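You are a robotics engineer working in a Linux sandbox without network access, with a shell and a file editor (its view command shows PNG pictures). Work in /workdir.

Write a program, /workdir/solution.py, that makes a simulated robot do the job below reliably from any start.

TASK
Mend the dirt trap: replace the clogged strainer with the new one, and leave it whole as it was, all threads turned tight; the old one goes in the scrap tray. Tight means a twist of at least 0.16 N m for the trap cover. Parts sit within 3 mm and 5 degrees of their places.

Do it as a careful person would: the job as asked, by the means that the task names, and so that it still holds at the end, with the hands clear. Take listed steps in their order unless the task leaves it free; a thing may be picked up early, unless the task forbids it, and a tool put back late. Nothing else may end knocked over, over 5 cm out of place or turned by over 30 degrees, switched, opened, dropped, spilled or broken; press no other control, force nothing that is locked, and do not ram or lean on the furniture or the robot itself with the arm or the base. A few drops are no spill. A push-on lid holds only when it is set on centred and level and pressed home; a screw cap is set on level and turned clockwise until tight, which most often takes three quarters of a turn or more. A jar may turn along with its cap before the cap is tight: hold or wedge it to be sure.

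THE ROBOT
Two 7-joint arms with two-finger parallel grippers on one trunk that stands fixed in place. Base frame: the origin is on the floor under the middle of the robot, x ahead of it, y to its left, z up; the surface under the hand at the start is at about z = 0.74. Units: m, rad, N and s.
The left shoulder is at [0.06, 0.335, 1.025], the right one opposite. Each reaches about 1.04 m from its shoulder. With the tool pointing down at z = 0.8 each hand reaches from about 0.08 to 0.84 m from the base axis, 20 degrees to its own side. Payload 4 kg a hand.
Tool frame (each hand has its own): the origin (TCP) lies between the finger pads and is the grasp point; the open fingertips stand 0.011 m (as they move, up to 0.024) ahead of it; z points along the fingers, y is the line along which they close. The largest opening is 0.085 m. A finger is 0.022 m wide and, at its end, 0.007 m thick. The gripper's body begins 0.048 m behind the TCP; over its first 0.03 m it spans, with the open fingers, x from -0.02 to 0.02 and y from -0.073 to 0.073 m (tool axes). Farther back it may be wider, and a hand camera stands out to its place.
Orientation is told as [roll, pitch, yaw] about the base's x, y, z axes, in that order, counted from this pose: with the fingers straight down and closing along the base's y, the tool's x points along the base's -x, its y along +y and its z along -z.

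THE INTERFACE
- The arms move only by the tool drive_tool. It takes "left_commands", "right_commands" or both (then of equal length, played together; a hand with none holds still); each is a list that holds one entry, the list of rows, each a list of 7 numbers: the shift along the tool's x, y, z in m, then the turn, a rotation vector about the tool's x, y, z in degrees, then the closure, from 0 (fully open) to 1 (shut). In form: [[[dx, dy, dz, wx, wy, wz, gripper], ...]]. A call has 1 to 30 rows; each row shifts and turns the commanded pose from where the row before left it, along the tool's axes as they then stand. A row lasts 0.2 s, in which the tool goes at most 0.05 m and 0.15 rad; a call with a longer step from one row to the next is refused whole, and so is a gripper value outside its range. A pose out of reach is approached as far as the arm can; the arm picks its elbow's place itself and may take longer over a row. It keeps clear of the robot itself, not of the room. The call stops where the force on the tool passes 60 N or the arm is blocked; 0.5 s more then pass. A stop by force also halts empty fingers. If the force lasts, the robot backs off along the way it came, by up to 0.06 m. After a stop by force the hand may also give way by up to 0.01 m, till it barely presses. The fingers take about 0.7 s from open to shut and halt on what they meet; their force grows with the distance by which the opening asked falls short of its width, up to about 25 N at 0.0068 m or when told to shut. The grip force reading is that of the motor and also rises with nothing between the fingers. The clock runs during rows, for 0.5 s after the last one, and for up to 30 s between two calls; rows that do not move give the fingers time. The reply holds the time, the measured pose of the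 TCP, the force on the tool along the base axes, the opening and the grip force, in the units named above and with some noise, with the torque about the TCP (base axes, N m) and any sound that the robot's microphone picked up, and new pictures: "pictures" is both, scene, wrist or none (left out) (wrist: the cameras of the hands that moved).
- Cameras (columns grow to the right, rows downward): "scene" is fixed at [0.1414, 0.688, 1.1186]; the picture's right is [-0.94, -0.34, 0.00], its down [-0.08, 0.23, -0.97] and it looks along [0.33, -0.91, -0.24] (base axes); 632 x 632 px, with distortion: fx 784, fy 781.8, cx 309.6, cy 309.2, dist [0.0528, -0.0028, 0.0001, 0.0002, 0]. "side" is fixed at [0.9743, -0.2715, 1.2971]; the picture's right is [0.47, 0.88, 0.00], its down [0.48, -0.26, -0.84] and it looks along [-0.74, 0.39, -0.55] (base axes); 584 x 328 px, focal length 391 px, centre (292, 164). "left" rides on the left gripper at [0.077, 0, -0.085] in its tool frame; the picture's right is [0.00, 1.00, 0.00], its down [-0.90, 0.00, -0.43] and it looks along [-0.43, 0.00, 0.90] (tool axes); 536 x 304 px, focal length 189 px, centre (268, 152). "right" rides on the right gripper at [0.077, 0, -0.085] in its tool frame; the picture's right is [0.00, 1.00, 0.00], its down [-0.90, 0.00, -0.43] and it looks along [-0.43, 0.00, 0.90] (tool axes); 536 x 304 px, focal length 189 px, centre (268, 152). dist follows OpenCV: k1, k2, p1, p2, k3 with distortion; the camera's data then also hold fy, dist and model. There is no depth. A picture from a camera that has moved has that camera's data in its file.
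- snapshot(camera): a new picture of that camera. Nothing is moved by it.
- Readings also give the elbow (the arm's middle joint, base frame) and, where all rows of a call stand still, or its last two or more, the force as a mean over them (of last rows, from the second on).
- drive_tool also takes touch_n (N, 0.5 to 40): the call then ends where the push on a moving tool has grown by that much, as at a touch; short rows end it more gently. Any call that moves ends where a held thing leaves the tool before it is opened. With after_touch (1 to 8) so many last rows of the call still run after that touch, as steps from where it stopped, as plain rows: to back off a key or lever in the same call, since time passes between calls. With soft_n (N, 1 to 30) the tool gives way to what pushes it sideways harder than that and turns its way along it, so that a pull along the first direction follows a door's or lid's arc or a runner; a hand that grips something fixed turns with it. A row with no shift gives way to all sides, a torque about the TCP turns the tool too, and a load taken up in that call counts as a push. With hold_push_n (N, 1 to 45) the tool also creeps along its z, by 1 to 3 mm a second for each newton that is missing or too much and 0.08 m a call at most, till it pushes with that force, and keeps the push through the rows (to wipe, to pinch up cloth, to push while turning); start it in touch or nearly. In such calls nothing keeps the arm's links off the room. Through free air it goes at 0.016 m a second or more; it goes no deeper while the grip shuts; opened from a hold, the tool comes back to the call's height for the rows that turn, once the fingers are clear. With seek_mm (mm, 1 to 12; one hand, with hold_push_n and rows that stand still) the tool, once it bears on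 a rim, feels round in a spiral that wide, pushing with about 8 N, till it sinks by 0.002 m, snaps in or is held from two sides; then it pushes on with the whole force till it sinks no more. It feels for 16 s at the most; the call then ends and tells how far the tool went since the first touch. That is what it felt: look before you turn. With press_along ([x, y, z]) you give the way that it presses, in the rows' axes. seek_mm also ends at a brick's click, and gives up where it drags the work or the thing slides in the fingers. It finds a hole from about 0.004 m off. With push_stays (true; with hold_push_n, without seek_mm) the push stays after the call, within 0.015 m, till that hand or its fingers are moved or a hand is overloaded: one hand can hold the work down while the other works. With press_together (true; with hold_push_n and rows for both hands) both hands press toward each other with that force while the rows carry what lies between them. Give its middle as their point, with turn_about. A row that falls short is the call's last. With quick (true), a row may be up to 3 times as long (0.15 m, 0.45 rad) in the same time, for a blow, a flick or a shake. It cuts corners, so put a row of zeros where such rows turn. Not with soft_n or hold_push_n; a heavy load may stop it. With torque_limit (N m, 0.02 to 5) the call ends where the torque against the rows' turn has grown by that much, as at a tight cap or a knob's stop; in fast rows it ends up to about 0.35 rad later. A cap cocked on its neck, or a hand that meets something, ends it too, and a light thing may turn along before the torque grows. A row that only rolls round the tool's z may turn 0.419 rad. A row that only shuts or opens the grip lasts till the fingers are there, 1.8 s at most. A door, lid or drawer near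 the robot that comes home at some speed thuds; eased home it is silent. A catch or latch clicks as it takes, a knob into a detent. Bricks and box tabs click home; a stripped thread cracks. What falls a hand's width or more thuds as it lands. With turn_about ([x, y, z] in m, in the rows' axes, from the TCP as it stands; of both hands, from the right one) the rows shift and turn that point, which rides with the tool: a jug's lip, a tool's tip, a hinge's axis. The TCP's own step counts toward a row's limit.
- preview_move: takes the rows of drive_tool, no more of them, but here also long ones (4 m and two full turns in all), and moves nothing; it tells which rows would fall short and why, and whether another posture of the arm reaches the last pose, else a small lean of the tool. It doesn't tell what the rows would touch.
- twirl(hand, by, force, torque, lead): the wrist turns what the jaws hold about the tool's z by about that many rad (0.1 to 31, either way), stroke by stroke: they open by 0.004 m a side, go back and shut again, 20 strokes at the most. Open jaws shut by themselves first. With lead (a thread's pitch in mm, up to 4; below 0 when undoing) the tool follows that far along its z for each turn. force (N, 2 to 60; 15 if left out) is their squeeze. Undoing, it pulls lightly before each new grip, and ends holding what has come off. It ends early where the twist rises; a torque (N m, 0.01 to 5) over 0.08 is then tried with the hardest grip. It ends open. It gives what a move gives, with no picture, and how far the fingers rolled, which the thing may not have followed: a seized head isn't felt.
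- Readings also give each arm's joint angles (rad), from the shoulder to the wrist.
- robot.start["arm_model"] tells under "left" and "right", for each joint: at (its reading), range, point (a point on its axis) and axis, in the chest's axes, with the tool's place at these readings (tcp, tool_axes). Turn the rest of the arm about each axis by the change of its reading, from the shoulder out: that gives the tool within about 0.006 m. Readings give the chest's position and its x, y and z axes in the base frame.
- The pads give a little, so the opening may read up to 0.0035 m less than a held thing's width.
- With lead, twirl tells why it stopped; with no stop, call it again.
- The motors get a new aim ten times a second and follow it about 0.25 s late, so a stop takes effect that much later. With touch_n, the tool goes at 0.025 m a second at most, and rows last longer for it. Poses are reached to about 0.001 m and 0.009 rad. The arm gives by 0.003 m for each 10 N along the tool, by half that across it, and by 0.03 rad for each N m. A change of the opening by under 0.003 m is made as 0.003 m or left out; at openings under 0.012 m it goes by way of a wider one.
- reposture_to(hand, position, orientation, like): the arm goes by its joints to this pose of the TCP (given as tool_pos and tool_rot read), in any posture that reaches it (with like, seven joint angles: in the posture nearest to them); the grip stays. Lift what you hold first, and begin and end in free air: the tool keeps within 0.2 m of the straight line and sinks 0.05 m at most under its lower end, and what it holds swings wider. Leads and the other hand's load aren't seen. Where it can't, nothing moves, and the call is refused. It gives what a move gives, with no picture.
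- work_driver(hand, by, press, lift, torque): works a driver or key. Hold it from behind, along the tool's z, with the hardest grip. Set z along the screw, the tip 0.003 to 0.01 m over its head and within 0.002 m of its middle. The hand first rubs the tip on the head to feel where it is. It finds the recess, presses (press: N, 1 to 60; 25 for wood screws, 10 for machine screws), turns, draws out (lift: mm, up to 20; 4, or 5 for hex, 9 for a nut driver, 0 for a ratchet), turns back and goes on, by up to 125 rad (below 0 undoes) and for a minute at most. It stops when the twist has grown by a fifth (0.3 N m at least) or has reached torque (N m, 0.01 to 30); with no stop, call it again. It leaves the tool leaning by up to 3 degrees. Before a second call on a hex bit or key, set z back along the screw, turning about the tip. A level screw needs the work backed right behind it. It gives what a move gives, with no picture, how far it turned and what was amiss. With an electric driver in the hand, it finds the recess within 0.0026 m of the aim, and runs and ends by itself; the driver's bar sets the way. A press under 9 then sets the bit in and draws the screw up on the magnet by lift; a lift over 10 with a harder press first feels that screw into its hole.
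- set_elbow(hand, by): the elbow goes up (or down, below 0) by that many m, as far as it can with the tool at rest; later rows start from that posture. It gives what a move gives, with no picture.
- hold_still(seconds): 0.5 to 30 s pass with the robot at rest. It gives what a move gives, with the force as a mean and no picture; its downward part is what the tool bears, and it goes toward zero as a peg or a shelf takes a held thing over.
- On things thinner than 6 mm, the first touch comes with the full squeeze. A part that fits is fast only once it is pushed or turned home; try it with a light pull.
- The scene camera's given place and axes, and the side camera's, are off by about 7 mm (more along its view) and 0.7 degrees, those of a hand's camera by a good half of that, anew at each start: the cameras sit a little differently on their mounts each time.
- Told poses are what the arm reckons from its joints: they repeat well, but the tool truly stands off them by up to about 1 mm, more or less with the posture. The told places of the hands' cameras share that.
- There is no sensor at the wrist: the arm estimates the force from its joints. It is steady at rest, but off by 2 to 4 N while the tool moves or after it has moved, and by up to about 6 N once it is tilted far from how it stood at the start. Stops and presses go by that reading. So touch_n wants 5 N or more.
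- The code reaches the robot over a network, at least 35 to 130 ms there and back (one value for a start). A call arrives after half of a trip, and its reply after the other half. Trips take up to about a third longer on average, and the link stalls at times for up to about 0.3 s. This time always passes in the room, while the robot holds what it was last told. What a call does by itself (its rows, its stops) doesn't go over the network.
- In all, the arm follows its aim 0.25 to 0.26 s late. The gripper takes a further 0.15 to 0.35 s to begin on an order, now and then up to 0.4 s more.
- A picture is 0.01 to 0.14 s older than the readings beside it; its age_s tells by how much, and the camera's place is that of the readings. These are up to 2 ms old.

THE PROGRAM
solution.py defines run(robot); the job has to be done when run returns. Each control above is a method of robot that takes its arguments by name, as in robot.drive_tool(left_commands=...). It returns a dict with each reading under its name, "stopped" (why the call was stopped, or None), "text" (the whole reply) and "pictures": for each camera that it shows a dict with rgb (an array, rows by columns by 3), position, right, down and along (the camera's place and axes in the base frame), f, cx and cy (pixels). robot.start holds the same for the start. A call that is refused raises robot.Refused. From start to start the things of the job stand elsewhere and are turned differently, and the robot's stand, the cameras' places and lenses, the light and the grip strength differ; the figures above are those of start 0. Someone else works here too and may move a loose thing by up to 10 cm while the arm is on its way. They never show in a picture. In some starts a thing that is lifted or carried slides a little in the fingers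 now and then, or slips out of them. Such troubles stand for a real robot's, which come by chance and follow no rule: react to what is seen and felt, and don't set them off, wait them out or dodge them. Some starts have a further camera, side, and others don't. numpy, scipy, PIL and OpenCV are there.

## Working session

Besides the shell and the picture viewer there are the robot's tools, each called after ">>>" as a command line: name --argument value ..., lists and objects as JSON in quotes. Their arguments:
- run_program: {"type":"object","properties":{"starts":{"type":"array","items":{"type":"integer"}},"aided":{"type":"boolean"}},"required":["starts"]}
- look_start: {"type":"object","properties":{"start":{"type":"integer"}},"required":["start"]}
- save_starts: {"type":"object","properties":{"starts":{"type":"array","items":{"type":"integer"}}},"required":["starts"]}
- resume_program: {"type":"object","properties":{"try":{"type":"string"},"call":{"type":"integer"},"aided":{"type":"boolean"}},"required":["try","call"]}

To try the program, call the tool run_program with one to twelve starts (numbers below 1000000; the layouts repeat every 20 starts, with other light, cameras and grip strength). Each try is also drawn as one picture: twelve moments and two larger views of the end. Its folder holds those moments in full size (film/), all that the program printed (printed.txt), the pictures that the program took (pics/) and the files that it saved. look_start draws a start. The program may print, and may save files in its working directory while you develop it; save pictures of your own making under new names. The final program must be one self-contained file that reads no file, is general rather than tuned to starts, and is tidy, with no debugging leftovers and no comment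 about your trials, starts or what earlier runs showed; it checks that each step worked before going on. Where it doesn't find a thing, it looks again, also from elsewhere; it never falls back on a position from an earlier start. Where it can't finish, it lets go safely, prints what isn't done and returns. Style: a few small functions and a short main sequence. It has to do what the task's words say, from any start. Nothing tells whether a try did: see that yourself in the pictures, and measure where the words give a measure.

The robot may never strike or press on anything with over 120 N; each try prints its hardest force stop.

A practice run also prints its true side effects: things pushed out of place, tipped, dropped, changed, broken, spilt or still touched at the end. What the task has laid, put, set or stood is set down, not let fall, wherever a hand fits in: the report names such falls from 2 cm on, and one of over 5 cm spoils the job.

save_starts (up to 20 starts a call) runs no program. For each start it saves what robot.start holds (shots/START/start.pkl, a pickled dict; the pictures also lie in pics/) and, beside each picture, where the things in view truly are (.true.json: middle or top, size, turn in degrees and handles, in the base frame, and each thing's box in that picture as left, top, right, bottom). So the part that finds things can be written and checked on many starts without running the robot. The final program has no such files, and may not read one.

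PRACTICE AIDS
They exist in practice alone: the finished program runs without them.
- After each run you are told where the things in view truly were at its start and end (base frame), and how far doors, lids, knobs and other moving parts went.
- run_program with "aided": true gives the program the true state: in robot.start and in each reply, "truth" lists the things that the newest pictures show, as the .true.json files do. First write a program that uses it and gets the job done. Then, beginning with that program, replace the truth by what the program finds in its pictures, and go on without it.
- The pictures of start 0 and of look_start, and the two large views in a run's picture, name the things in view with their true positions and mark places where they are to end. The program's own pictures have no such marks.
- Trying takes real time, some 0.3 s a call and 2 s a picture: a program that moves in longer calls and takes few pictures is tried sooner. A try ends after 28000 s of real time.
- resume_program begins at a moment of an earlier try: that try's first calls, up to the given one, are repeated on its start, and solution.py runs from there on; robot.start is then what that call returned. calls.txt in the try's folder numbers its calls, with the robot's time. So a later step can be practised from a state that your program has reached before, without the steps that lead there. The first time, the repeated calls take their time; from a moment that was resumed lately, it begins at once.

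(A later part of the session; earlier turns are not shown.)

View /workdir/pics/m_scene0.jpg

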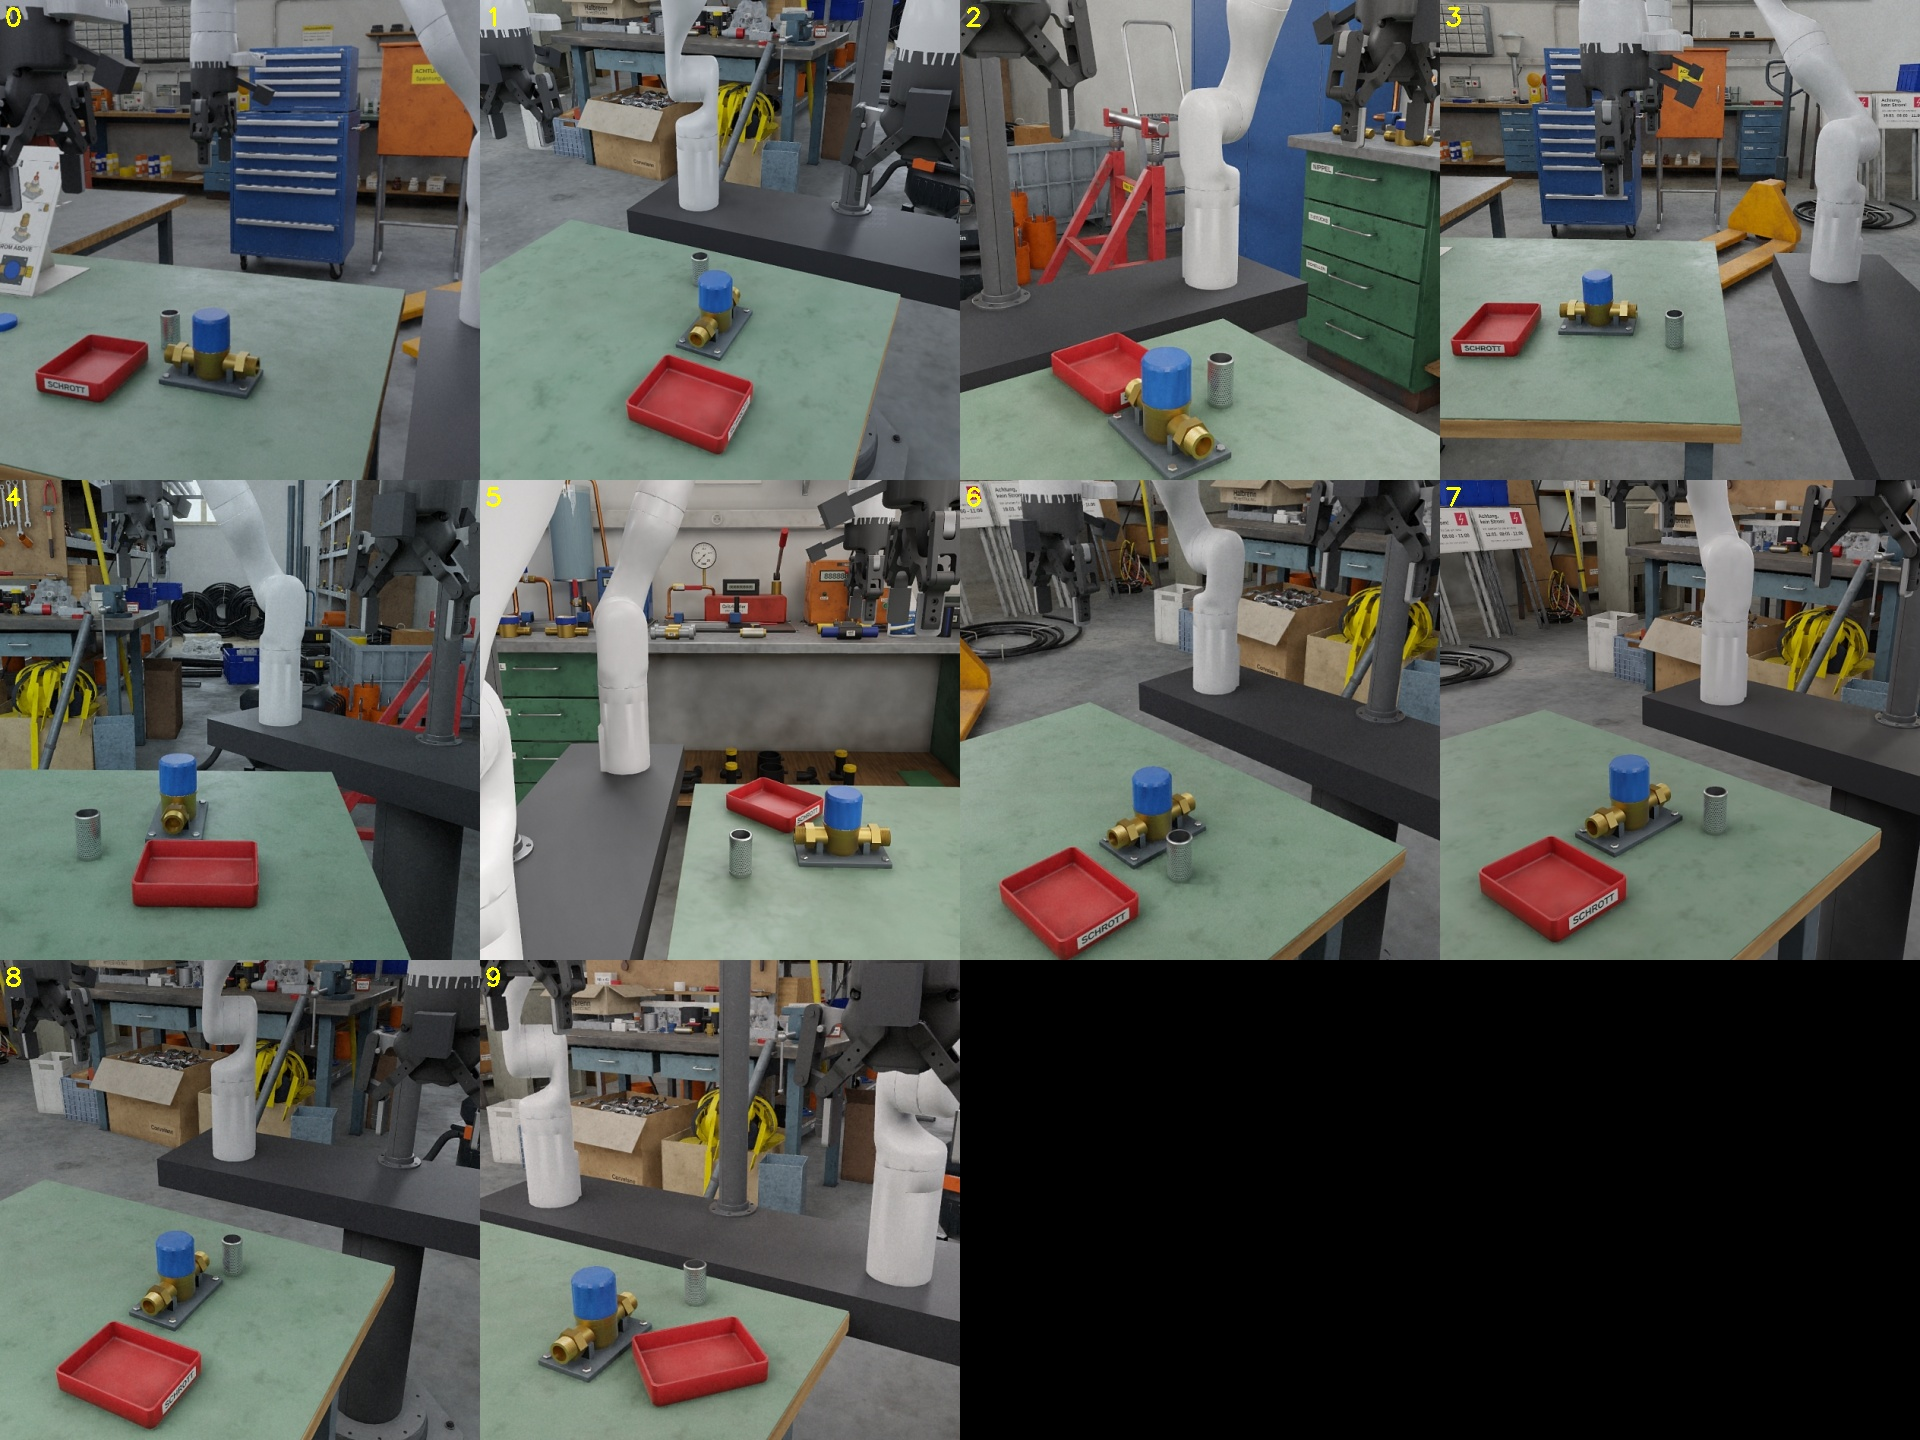

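View /workdir/pics/m_scene1.jpg

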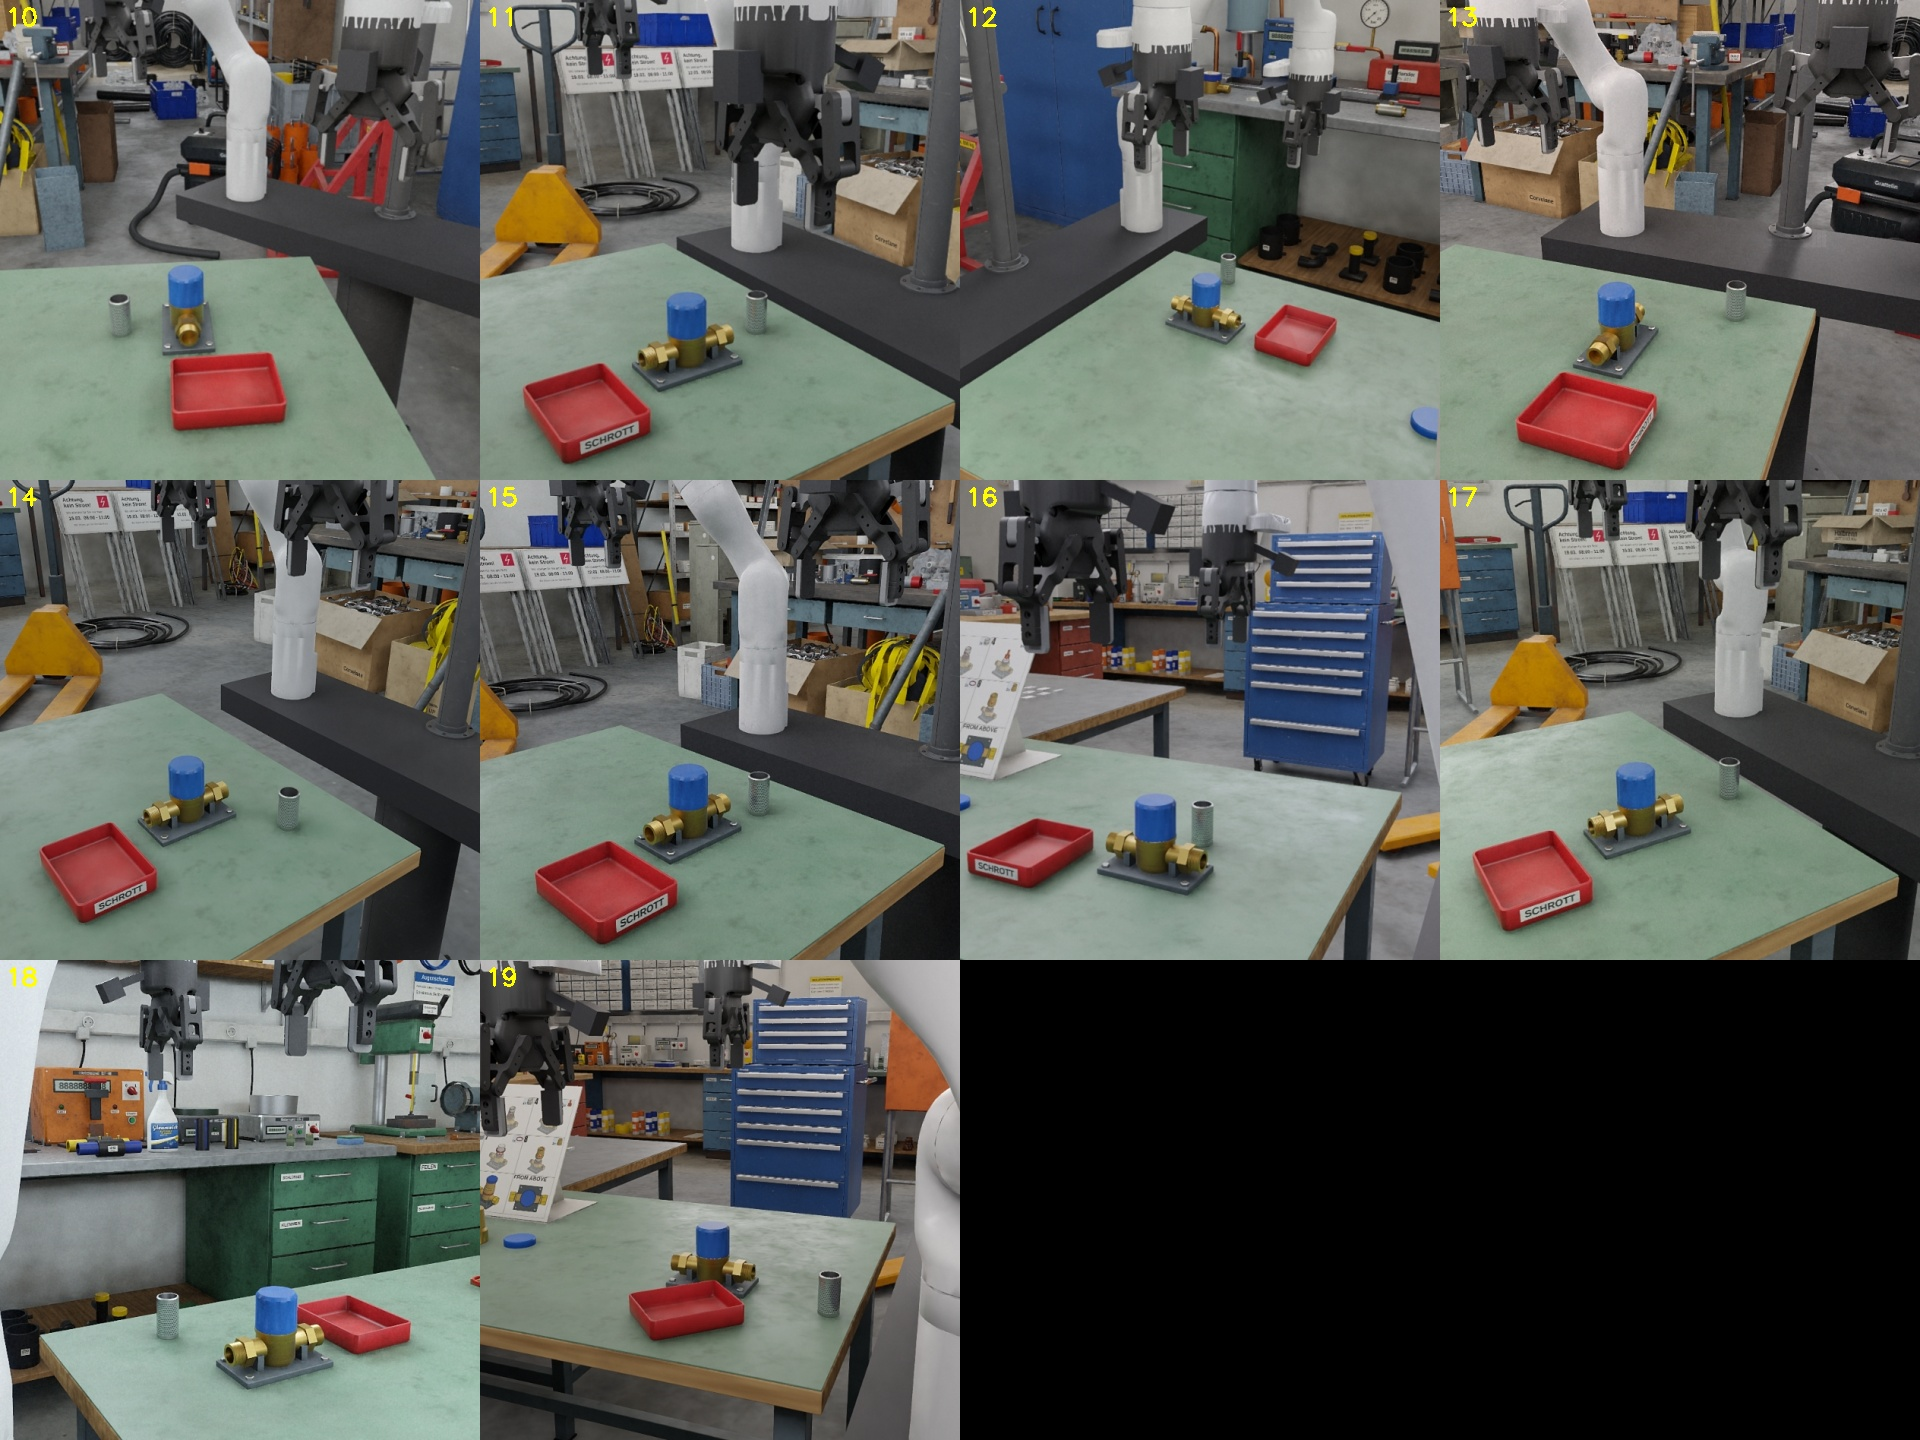

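View /workdir/pics/m_left0.jpg

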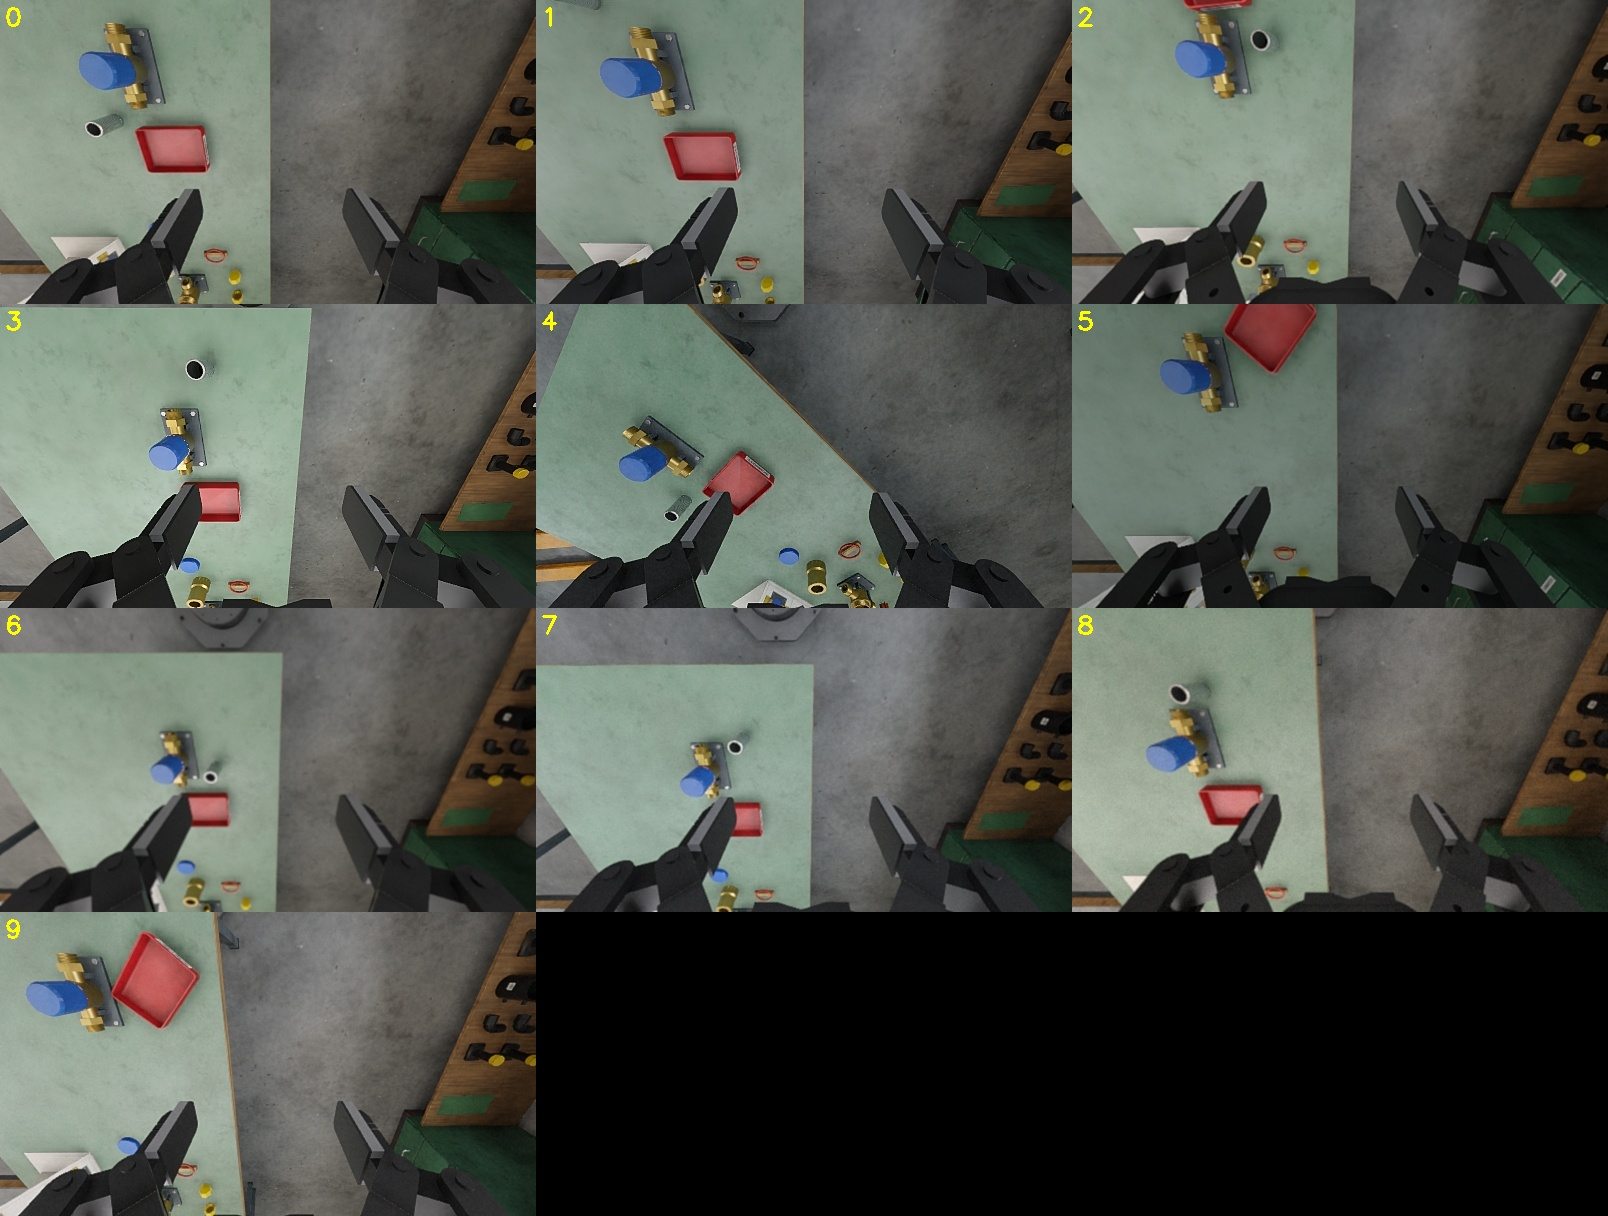

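View /workdir/pics/m_right1.jpg

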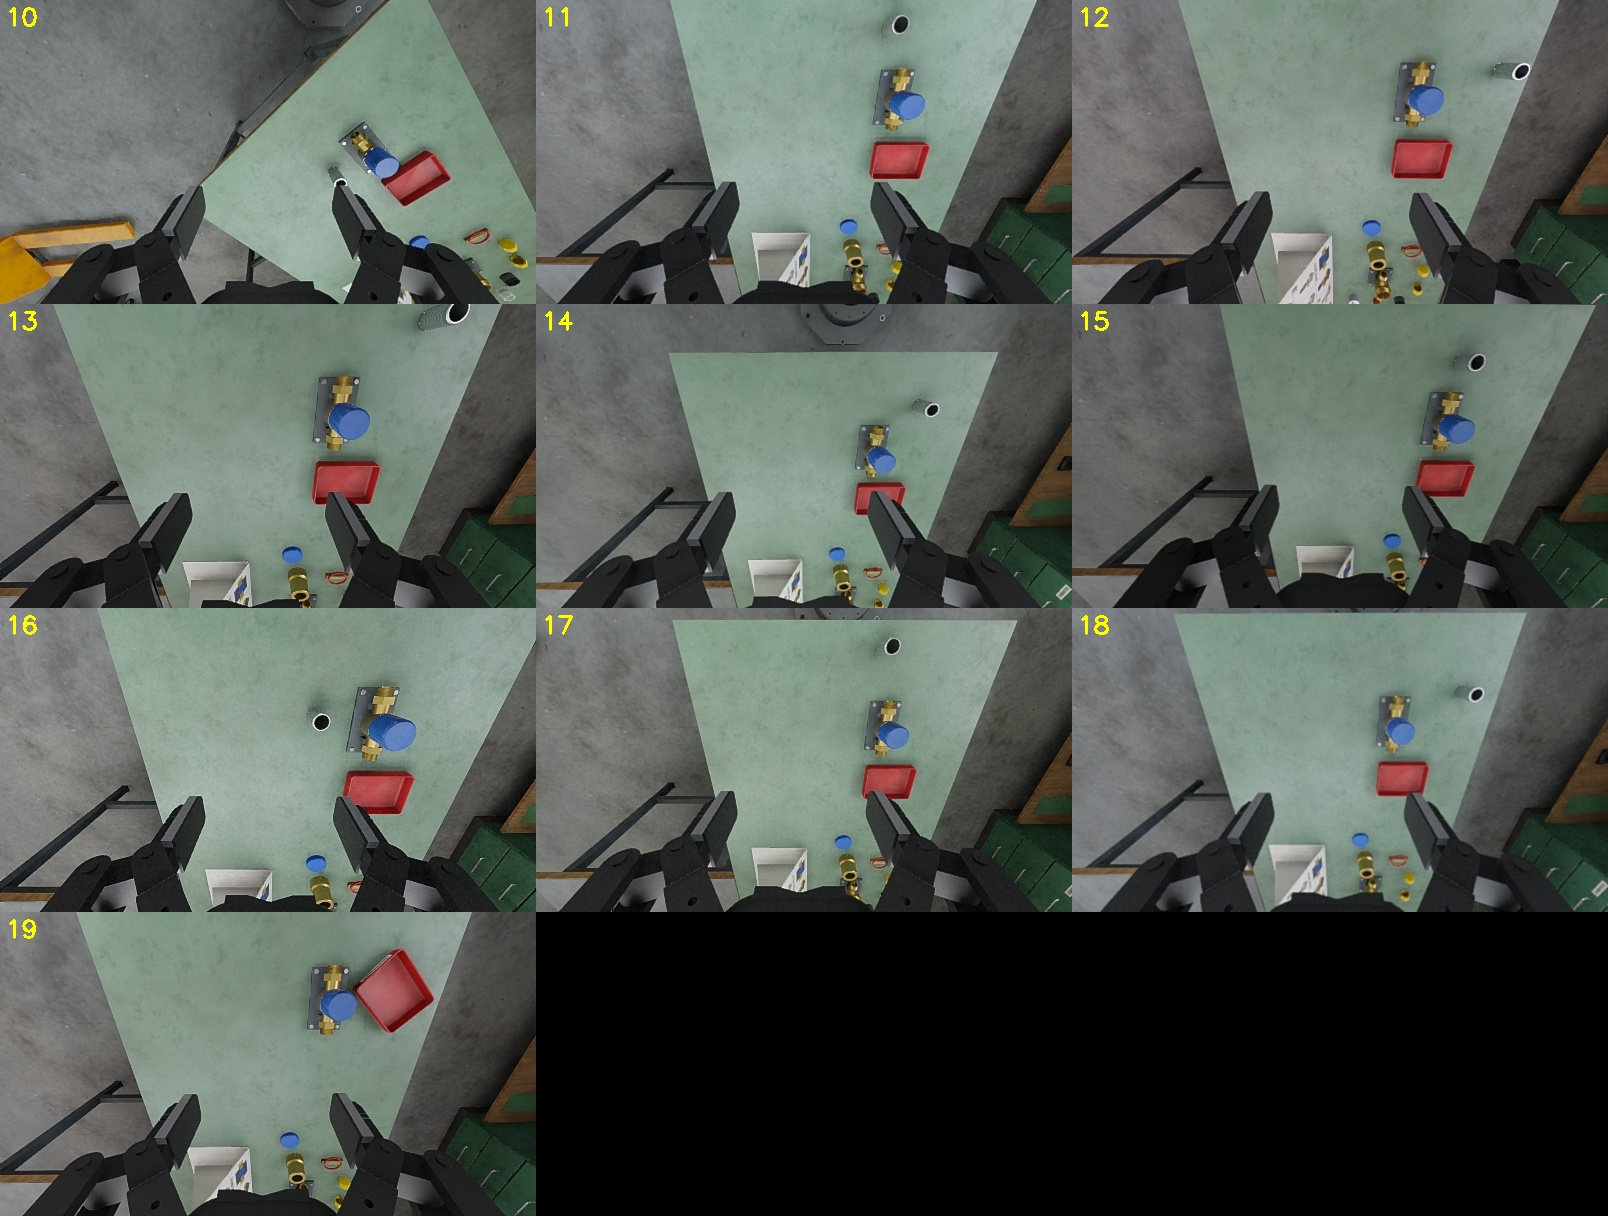

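```bash
cd /workdir; cat > lib0.py <<'E'
import numpy as np, cv2, pickle, json
from scipy.spatial.transform import Rotation as Rot
R0=np.diag([-1.,1,-1])
def rmat(rpy): return Rot.from_euler('xyz',rpy).as_matrix()@R0
class Arm:
    def __init__(s,robot,name):
        s.r=robot; s.n=name; s.g=0.; s.last=robot.start
    @property
    def p(s): return np.array(s.last[s.n+'_tool_pos'])
    @property
    def R(s): return rmat(s.last[s.n+'_tool_rot'])
    def show(s,tag):
        l=s.last; n=s.n
        print(tag,'t',l['clock'],n,l[n+'_tool_pos'],l[n+'_tool_rot'],'F',l[n+'_contact_force'],'T',l[n+'_ft_torque'],'w',l[n+'_grip_width'],l[n+'_grasp_force'],'q',l[n+'_joint angles'],'STOP',l['stopped'])
        extra=[x for x in l['text'].split('\n') if not x.startswith(('left_','right_','clock','chest'))]
        if extra: print('    ',extra)
    def drive(s,rows,tag='',**k):
        s.last=s.r.drive_tool(**{s.n+'_commands':[[list(map(float,r)) for r in rows]]},**k); s.show(tag); return s.last
    def go(s,p,rpy=None,g=None,step=0.03,tag='go',**k):
        if g is not None: s.g=g
        R=s.R; Rt=R if rpy is None else rmat(rpy)
        rv=Rot.from_matrix(R.T@Rt).as_rotvec(); d=np.array(p)-s.p
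        n=int(max(1,np.ceil(np.linalg.norm(d)/step),np.ceil(np.linalg.norm(rv)/0.14)))
        rows=[]
        for i in range(n):
            Ri=R@Rot.from_rotvec(rv*i/n).as_matrix()
            rows.append([*(Ri.T@d/n),*np.degrees(rv/n),s.g])
        for i in range(0,n,30): s.drive(rows[i:i+30],tag,**k)
        return s.last
    def grip(s,g,**k):
        s.g=g; return s.drive([[0,0,0,0,0,0,g]],'grip',**k)
    def call(s,f,**k):
        s.last=getattr(s.r,f)(hand=s.n,**k); s.show(f+str(k)); return s.last
def truth(rep):
    t=rep.get('truth')
    if isinstance(t,dict): t=t.get('things',t)
    return {x['name']:x for x in t}
E
cat lib0.py > solution.py; cat >> solution.py <<'E'
def run(robot):
    print(robot.start['truth'])
    T=truth(robot.start)
    c=np.array(T['trap cover']['centre'])
    A=Arm(robot,'right'); B=Arm(robot,'left')
    A.go([c[0],c[1],0.93],[0,0,0],pictures='both')
    A.go([c[0],c[1],0.87],[0,0,0],pictures='both')
    A.go([c[0],c[1],0.82],[0,0,0],pictures='both')
    A.grip(1,pictures='both'); print(A.last['truth'])
    for i in range(3):
        A.call('twirl',by=-12,force=30,lead=-2)
        r=robot.snapshot(camera='scene'); print(r['truth'])
        if A.last['right_grasp_force']>5: break
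    A.go(A.p+[0,0,0.06],step=0.01,pictures='both'); print(A.last['truth'])
    A.go(A.p+[0,-0.2,0.0],pictures='both'); print(A.last['truth'])
    B.last=A.last
    B.go([c[0],c[1],0.93],[0,0,0],pictures='both')
    B.go([c[0],c[1],0.87],[0,0,0],pictures='both'); print(B.last['truth'])
E
```

```text
(no output)
```

>>> run_program --starts '[0]' --aided true

```text
start 0: the program ran to its end; ended at 150 s after 12 calls; force stops 0; side effects: trap cover is still touched; picture: runs/002_start0/film.png
truly, at the start (base frame, m): new strainer middle [0.516, -0.064, 0.768], turned -67.0 degrees; trap cover middle [0.42, 0.01, 0.812], turned -180.0 degrees; trap scrap top [0.575, 0.05, 0.744], turned -180.0 degrees; scrap tray middle [0.575, 0.05, 0.754], turned -180.0 degrees; dial lid middle [0.82, -0.05, 0.746], turned -180.0 degrees
truly, at the end (base frame, m): new strainer middle [0.516, -0.064, 0.768], turned -67.0 degrees; trap cover middle [0.421, -0.189, 0.885], turned 39.0 degrees; clogged strainer middle [0.42, 0.01, 0.798], turned -180.0 degrees; trap scrap top [0.575, 0.05, 0.744], turned -180.0 degrees; scrap tray middle [0.575, 0.05, 0.754], turned -180.0 degrees; dial lid middle [0.82, -0.05, 0.746], turned -180.0 degrees
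8]}, {'name': 'dial lid', 'centre': [0.82, -0.05, 0.746], 'size': [0.056, 0.056, 0.012], 'yaw': -180.0, 'tilt': 0, 'foot_top_z': [0.74, 0.752]}]
go t 146.1 right [0.4218, -0.1893, 0.8935] [0.012, -0.021, 0.665] F [1.4, 1.5, -0.3] T [-0.33, 0.22, -0.06] w 0.05 24.9 q [-0.387, 0.649, -1.119, 1.923, 0.686, 0.997, 2.765] STOP None
     ["right joints allow a turn about the tool's z of: [6.283, -0.873]"]
[{'name': 'new strainer', 'centre': [0.516, -0.064, 0.768], 'size': [0.03, 0.03, 0.056], 'yaw': -67.0, 'tilt': 0, 'foot_top_z': [0.74, 0.796]}, {'name': 'trap cover', 'centre': [0.421, -0.189, 0.885], 'size': [0.05, 0.05, 0.044], 'yaw': 39.0, 'tilt': 1, 'foot_top_z': [0.862, 0.907]}, {'name': 'clogged strainer', 'centre': [0.42, 0.01, 0.798], 'size': [0.03, 0.03, 0.056], 'yaw': -180.0, 'tilt': 0, 'foot_top_z': [0.77, 0.826]}, {'name': 'trap scrap', 'top': [0.575, 0.05, 0.744], 'size': [0.094, 0.124], 'yaw': -180.0}, {'name': 'scrap tray', 'centre': [0.575, 0.05, 0.754], 'size': [0.1, 0.13, 0.028], 'yaw': -180.0, 'tilt': 0, 'foot_top_z': [0.74, 0.768]}, {'name': 'dial lid', 'centre': [0.82, -0.05, 0.746], 'size': [0.056, 0.056, 0.012], 'yaw': -180.0, 'tilt': 0, 'foot_top_z': [0.74, 0.752]}]
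go t 148.6 left [0.4198, 0.0095, 0.9297] [0.0, 0.0, 0.0] F [-0.8, 0.5, -0.7] T [0.08, -0.22, -0.12] w 0.0852 0.0 q [0.449, 0.559, -0.436, 1.55, 0.257, 1.089, 2.196] STOP None
     ["left joints allow a turn about the tool's z of: [1.571, -6.283]"]
go t 149.7 left [0.42, 0.0097, 0.8704] [0.0, 0.0, 0.0] F [-1.3, -1.3, 0.0] T [0.14, -0.38, -0.12] w 0.0852 0.0 q [0.476, 0.632, -0.389, 1.634, 0.283, 0.932, 2.173] STOP None
     ["left joints allow a turn about the tool's z of: [1.571, -6.283]"]
[{'name': 'new strainer', 'centre': [0.516, -0.064, 0.768], 'size': [0.03, 0.03, 0.056], 'yaw': -67.0, 'tilt': 0, 'foot_top_z': [0.74, 0.796]}, {'name': 'trap cover', 'centre': [0.421, -0.189, 0.885], 'size': [0.05, 0.05, 0.044], 'yaw': 39.0, 'tilt': 1, 'foot_top_z': [0.862, 0.907]}, {'name': 'clogged strainer', 'centre': [0.42, 0.01, 0.798], 'size': [0.03, 0.03, 0.056], 'yaw': -180.0, 'tilt': 0, 'foot_top_z': [0.77, 0.826]}, {'name': 'trap scrap', 'top': [0.575, 0.05, 0.744], 'size': [0.094, 0.124], 'yaw': -180.0}, {'name': 'scrap tray', 'centre': [0.575, 0.05, 0.754], 'size': [0.1, 0.13, 0.028], 'yaw': -180.0, 'tilt': 0, 'foot_top_z': [0.74, 0.768]}, {'name': 'dial lid', 'centre': [0.82, -0.05, 0.746], 'size': [0.056, 0.056, 0.012], 'yaw': -180.0, 'tilt': 0, 'foot_top_z': [0.74, 0.752]}]
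```

```bash
cd /workdir; ls -R runs/002_start0; cat runs/002_start0/calls.txt; python3 - <<'E'
import re
for l in open('runs/002_start0/printed.txt'):
    if l.startswith('[{'):
        for t in eval(l):
            if t['name'] in('trap cover','clogged strainer'): print('      TRUE',t)
    else: print(l.rstrip())
E
```

```text
runs/002_start0:
calls.txt
film
film.png
pics
printed.txt
solution.py

runs/002_start0/film:
00_0s.png
01_3s.png
02_4s.png
03_7s.png
04_72s.png
05_72s.png
06_142s.png
07_142s.png
08_144s.png
09_149s.png
10_150s.png
11_150s.png

runs/002_start0/pics:
000_left.json
000_left.png
000_right.json
000_right.png
000_scene.json
000_scene.png
000_side.json
000_side.png
001_right.json
001_right.png
001_scene.json
001_scene.png
002_right.json
002_right.png
002_scene.json
002_scene.png
003_right.json
003_right.png
003_scene.json
003_scene.png
004_right.json
004_right.png
004_scene.json
004_scene.png
007_scene.json
007_scene.png
010_scene.json
010_scene.png
011_right.json
011_right.png
011_scene.json
011_scene.png
012_right.json
012_right.png
012_scene.json
012_scene.png
013_left.json
013_left.png
013_scene.json
013_scene.png
014_left.json
014_left.png
014_scene.json
014_scene.png
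1 2.6 s drive_tool
2 3.6 s drive_tool
3 4.6 s drive_tool
4 6.8 s drive_tool
5 71.5 s twirl
6 71.6 s snapshot
7 141.9 s twirl
8 142.0 s snapshot
9 144.0 s drive_tool
10 146.1 s drive_tool
11 148.6 s drive_tool
12 149.7 s drive_tool
      TRUE {'name': 'trap cover', 'centre': [0.42, 0.01, 0.812], 'size': [0.05, 0.05, 0.044], 'yaw': -180.0, 'tilt': 0, 'foot_top_z': [0.79, 0.834]}
go t 2.6 right [0.4189, 0.0104, 0.9292] [0.0, -0.002, 0.0] F [-0.3, -1.3, 0.2] T [0.15, -0.13, -0.07] w 0.0852 0.0 q [0.274, 0.695, -0.84, 1.496, 0.538, 1.194, 1.943] STOP None
     ["right joints allow a turn about the tool's z of: [6.283, -1.571]"]
go t 3.6 right [0.4204, 0.0098, 0.8702] [-0.002, 0.002, 0.0] F [-0.8, 0.1, 0.0] T [-0.04, -0.09, -0.09] w 0.0852 0.2 q [0.295, 0.768, -0.789, 1.574, 0.6, 1.059, 1.895] STOP None
     ["right joints allow a turn about the tool's z of: [6.283, -1.571]"]
go t 4.6 right [0.4195, 0.0101, 0.8198] [-0.002, 0.002, 0.0] F [-0.2, -0.2, 1.5] T [-0.06, -0.01, -0.02] w 0.0852 0.1 q [0.323, 0.836, -0.738, 1.625, 0.661, 0.948, 1.845] STOP None
     ["right joints allow a turn about the tool's z of: [6.283, -1.571]"]
grip t 6.8 right [0.42, 0.0106, 0.8197] [0.001, 0.0, 0.0] F [-1.2, 1.5, 0.7] T [0.02, -0.08, -0.07] w 0.05 24.4 q [0.321, 0.836, -0.738, 1.627, 0.661, 0.944, 1.847] STOP None
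     ["right joints allow a turn about the tool's z of: [6.283, -1.571]"]
      TRUE {'name': 'trap cover', 'centre': [0.42, 0.01, 0.812], 'size': [0.05, 0.05, 0.044], 'yaw': -180.0, 'tilt': 0, 'foot_top_z': [0.79, 0.834]}
twirl{'by': -12, 'force': 30, 'lead': -2} t 71.5 right [0.4203, 0.0105, 0.8243] [-0.009, -0.003, 1.232] F [1.3, 0.2, -0.5] T [-0.11, 0.03, -0.07] w 0.0744 0.0 q [0.202, 0.951, -1.014, 1.623, 0.902, 1.093, 2.897] STOP None
     ['fingers rolled: -10.664', 'strokes: 5']
      TRUE {'name': 'trap cover', 'centre': [0.42, 0.01, 0.815], 'size': [0.05, 0.05, 0.044], 'yaw': 71.0, 'tilt': 0, 'foot_top_z': [0.793, 0.837]}
twirl{'by': -12, 'force': 30, 'lead': -2} t 141.9 right [0.4204, 0.01, 0.8328] [0.012, -0.019, 0.665] F [0.0, -0.7, -2.5] T [0.01, 0.02, -0.09] w 0.05 24.9 q [0.225, 0.876, -0.916, 1.635, 0.791, 1.016, 2.414] STOP it has come off its thread and is still held
     ['fingers rolled: -12.008', 'strokes: 5', 'stopped: it has come off its thread and is still held']
      TRUE {'name': 'trap cover', 'centre': [0.42, 0.01, 0.824], 'size': [0.05, 0.05, 0.044], 'yaw': 39.0, 'tilt': 1, 'foot_top_z': [0.802, 0.846]}
go t 144.0 right [0.4207, 0.0098, 0.8936] [0.012, -0.019, 0.665] F [-0.1, 0.2, -2.5] T [-0.03, 0.09, -0.07] w 0.05 24.5 q [0.195, 0.798, -0.984, 1.566, 0.709, 1.145, 2.477] STOP None
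     ["right joints allow a turn about the tool's z of: [6.283, -0.873]"]
      TRUE {'name': 'trap cover', 'centre': [0.42, 0.01, 0.885], 'size': [0.05, 0.05, 0.044], 'yaw': 39.0, 'tilt': 1, 'foot_top_z': [0.862, 0.907]}
      TRUE {'name': 'clogged strainer', 'centre': [0.42, 0.01, 0.798], 'size': [0.03, 0.03, 0.056], 'yaw': -180.0, 'tilt': 0, 'foot_top_z': [0.77, 0.826]}
go t 146.1 right [0.4218, -0.1893, 0.8935] [0.012, -0.021, 0.665] F [1.4, 1.5, -0.3] T [-0.33, 0.22, -0.06] w 0.05 24.9 q [-0.387, 0.649, -1.119, 1.923, 0.686, 0.997, 2.765] STOP None
     ["right joints allow a turn about the tool's z of: [6.283, -0.873]"]
      TRUE {'name': 'trap cover', 'centre': [0.421, -0.189, 0.885], 'size': [0.05, 0.05, 0.044], 'yaw': 39.0, 'tilt': 1, 'foot_top_z': [0.862, 0.907]}
      TRUE {'name': 'clogged strainer', 'centre': [0.42, 0.01, 0.798], 'size': [0.03, 0.03, 0.056], 'yaw': -180.0, 'tilt': 0, 'foot_top_z': [0.77, 0.826]}
go t 148.6 left [0.4198, 0.0095, 0.9297] [0.0, 0.0, 0.0] F [-0.8, 0.5, -0.7] T [0.08, -0.22, -0.12] w 0.0852 0.0 q [0.449, 0.559, -0.436, 1.55, 0.257, 1.089, 2.196] STOP None
     ["left joints allow a turn about the tool's z of: [1.571, -6.283]"]
go t 149.7 left [0.42, 0.0097, 0.8704] [0.0, 0.0, 0.0] F [-1.3, -1.3, 0.0] T [0.14, -0.38, -0.12] w 0.0852 0.0 q [0.476, 0.632, -0.389, 1.634, 0.283, 0.932, 2.173] STOP None
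     ["left joints allow a turn about the tool's z of: [1.571, -6.283]"]
      TRUE {'name': 'trap cover', 'centre': [0.421, -0.189, 0.885], 'size': [0.05, 0.05, 0.044], 'yaw': 39.0, 'tilt': 1, 'foot_top_z': [0.862, 0.907]}
      TRUE {'name': 'clogged strainer', 'centre': [0.42, 0.01, 0.798], 'size': [0.03, 0.03, 0.056], 'yaw': -180.0, 'tilt': 0, 'foot_top_z': [0.77, 0.826]}
```

View /workdir/runs/002_start0/film.png

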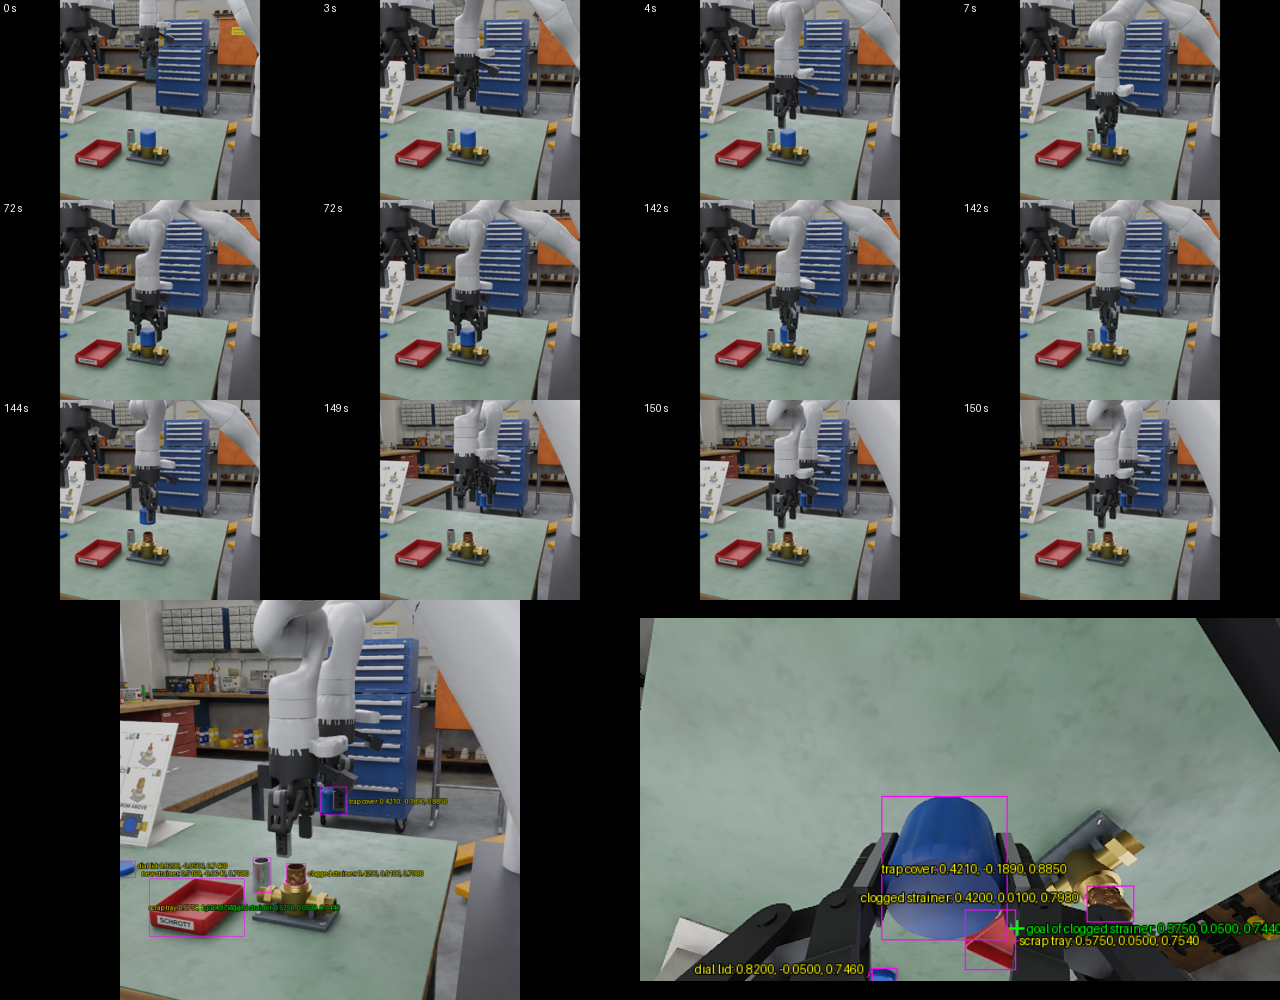

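```bash
cd /workdir; python3 - <<'E'
import cv2, numpy as np
d='runs/002_start0/pics/'
def r(n,s=1.5): 
    im=cv2.imread(d+n); return cv2.resize(im,None,fx=s,fy=s,interpolation=cv2.INTER_CUBIC)
a=np.vstack([np.hstack([r('001_right.png'),r('002_right.png')]),np.hstack([r('003_right.png'),r('011_right.png')]),np.hstack([r('013_left.png'),r('014_left.png')])])
cv2.imwrite('pics/a.png',a)
im=cv2.imread(d+'011_scene.png')[300:540,170:390]; im2=cv2.imread(d+'010_scene.png')[300:540,170:390]
cv2.imwrite('pics/b.png',cv2.resize(np.hstack([im2,im]),None,fx=4,fy=4,interpolation=cv2.INTER_CUBIC))
E
```

```text
(no output)
```

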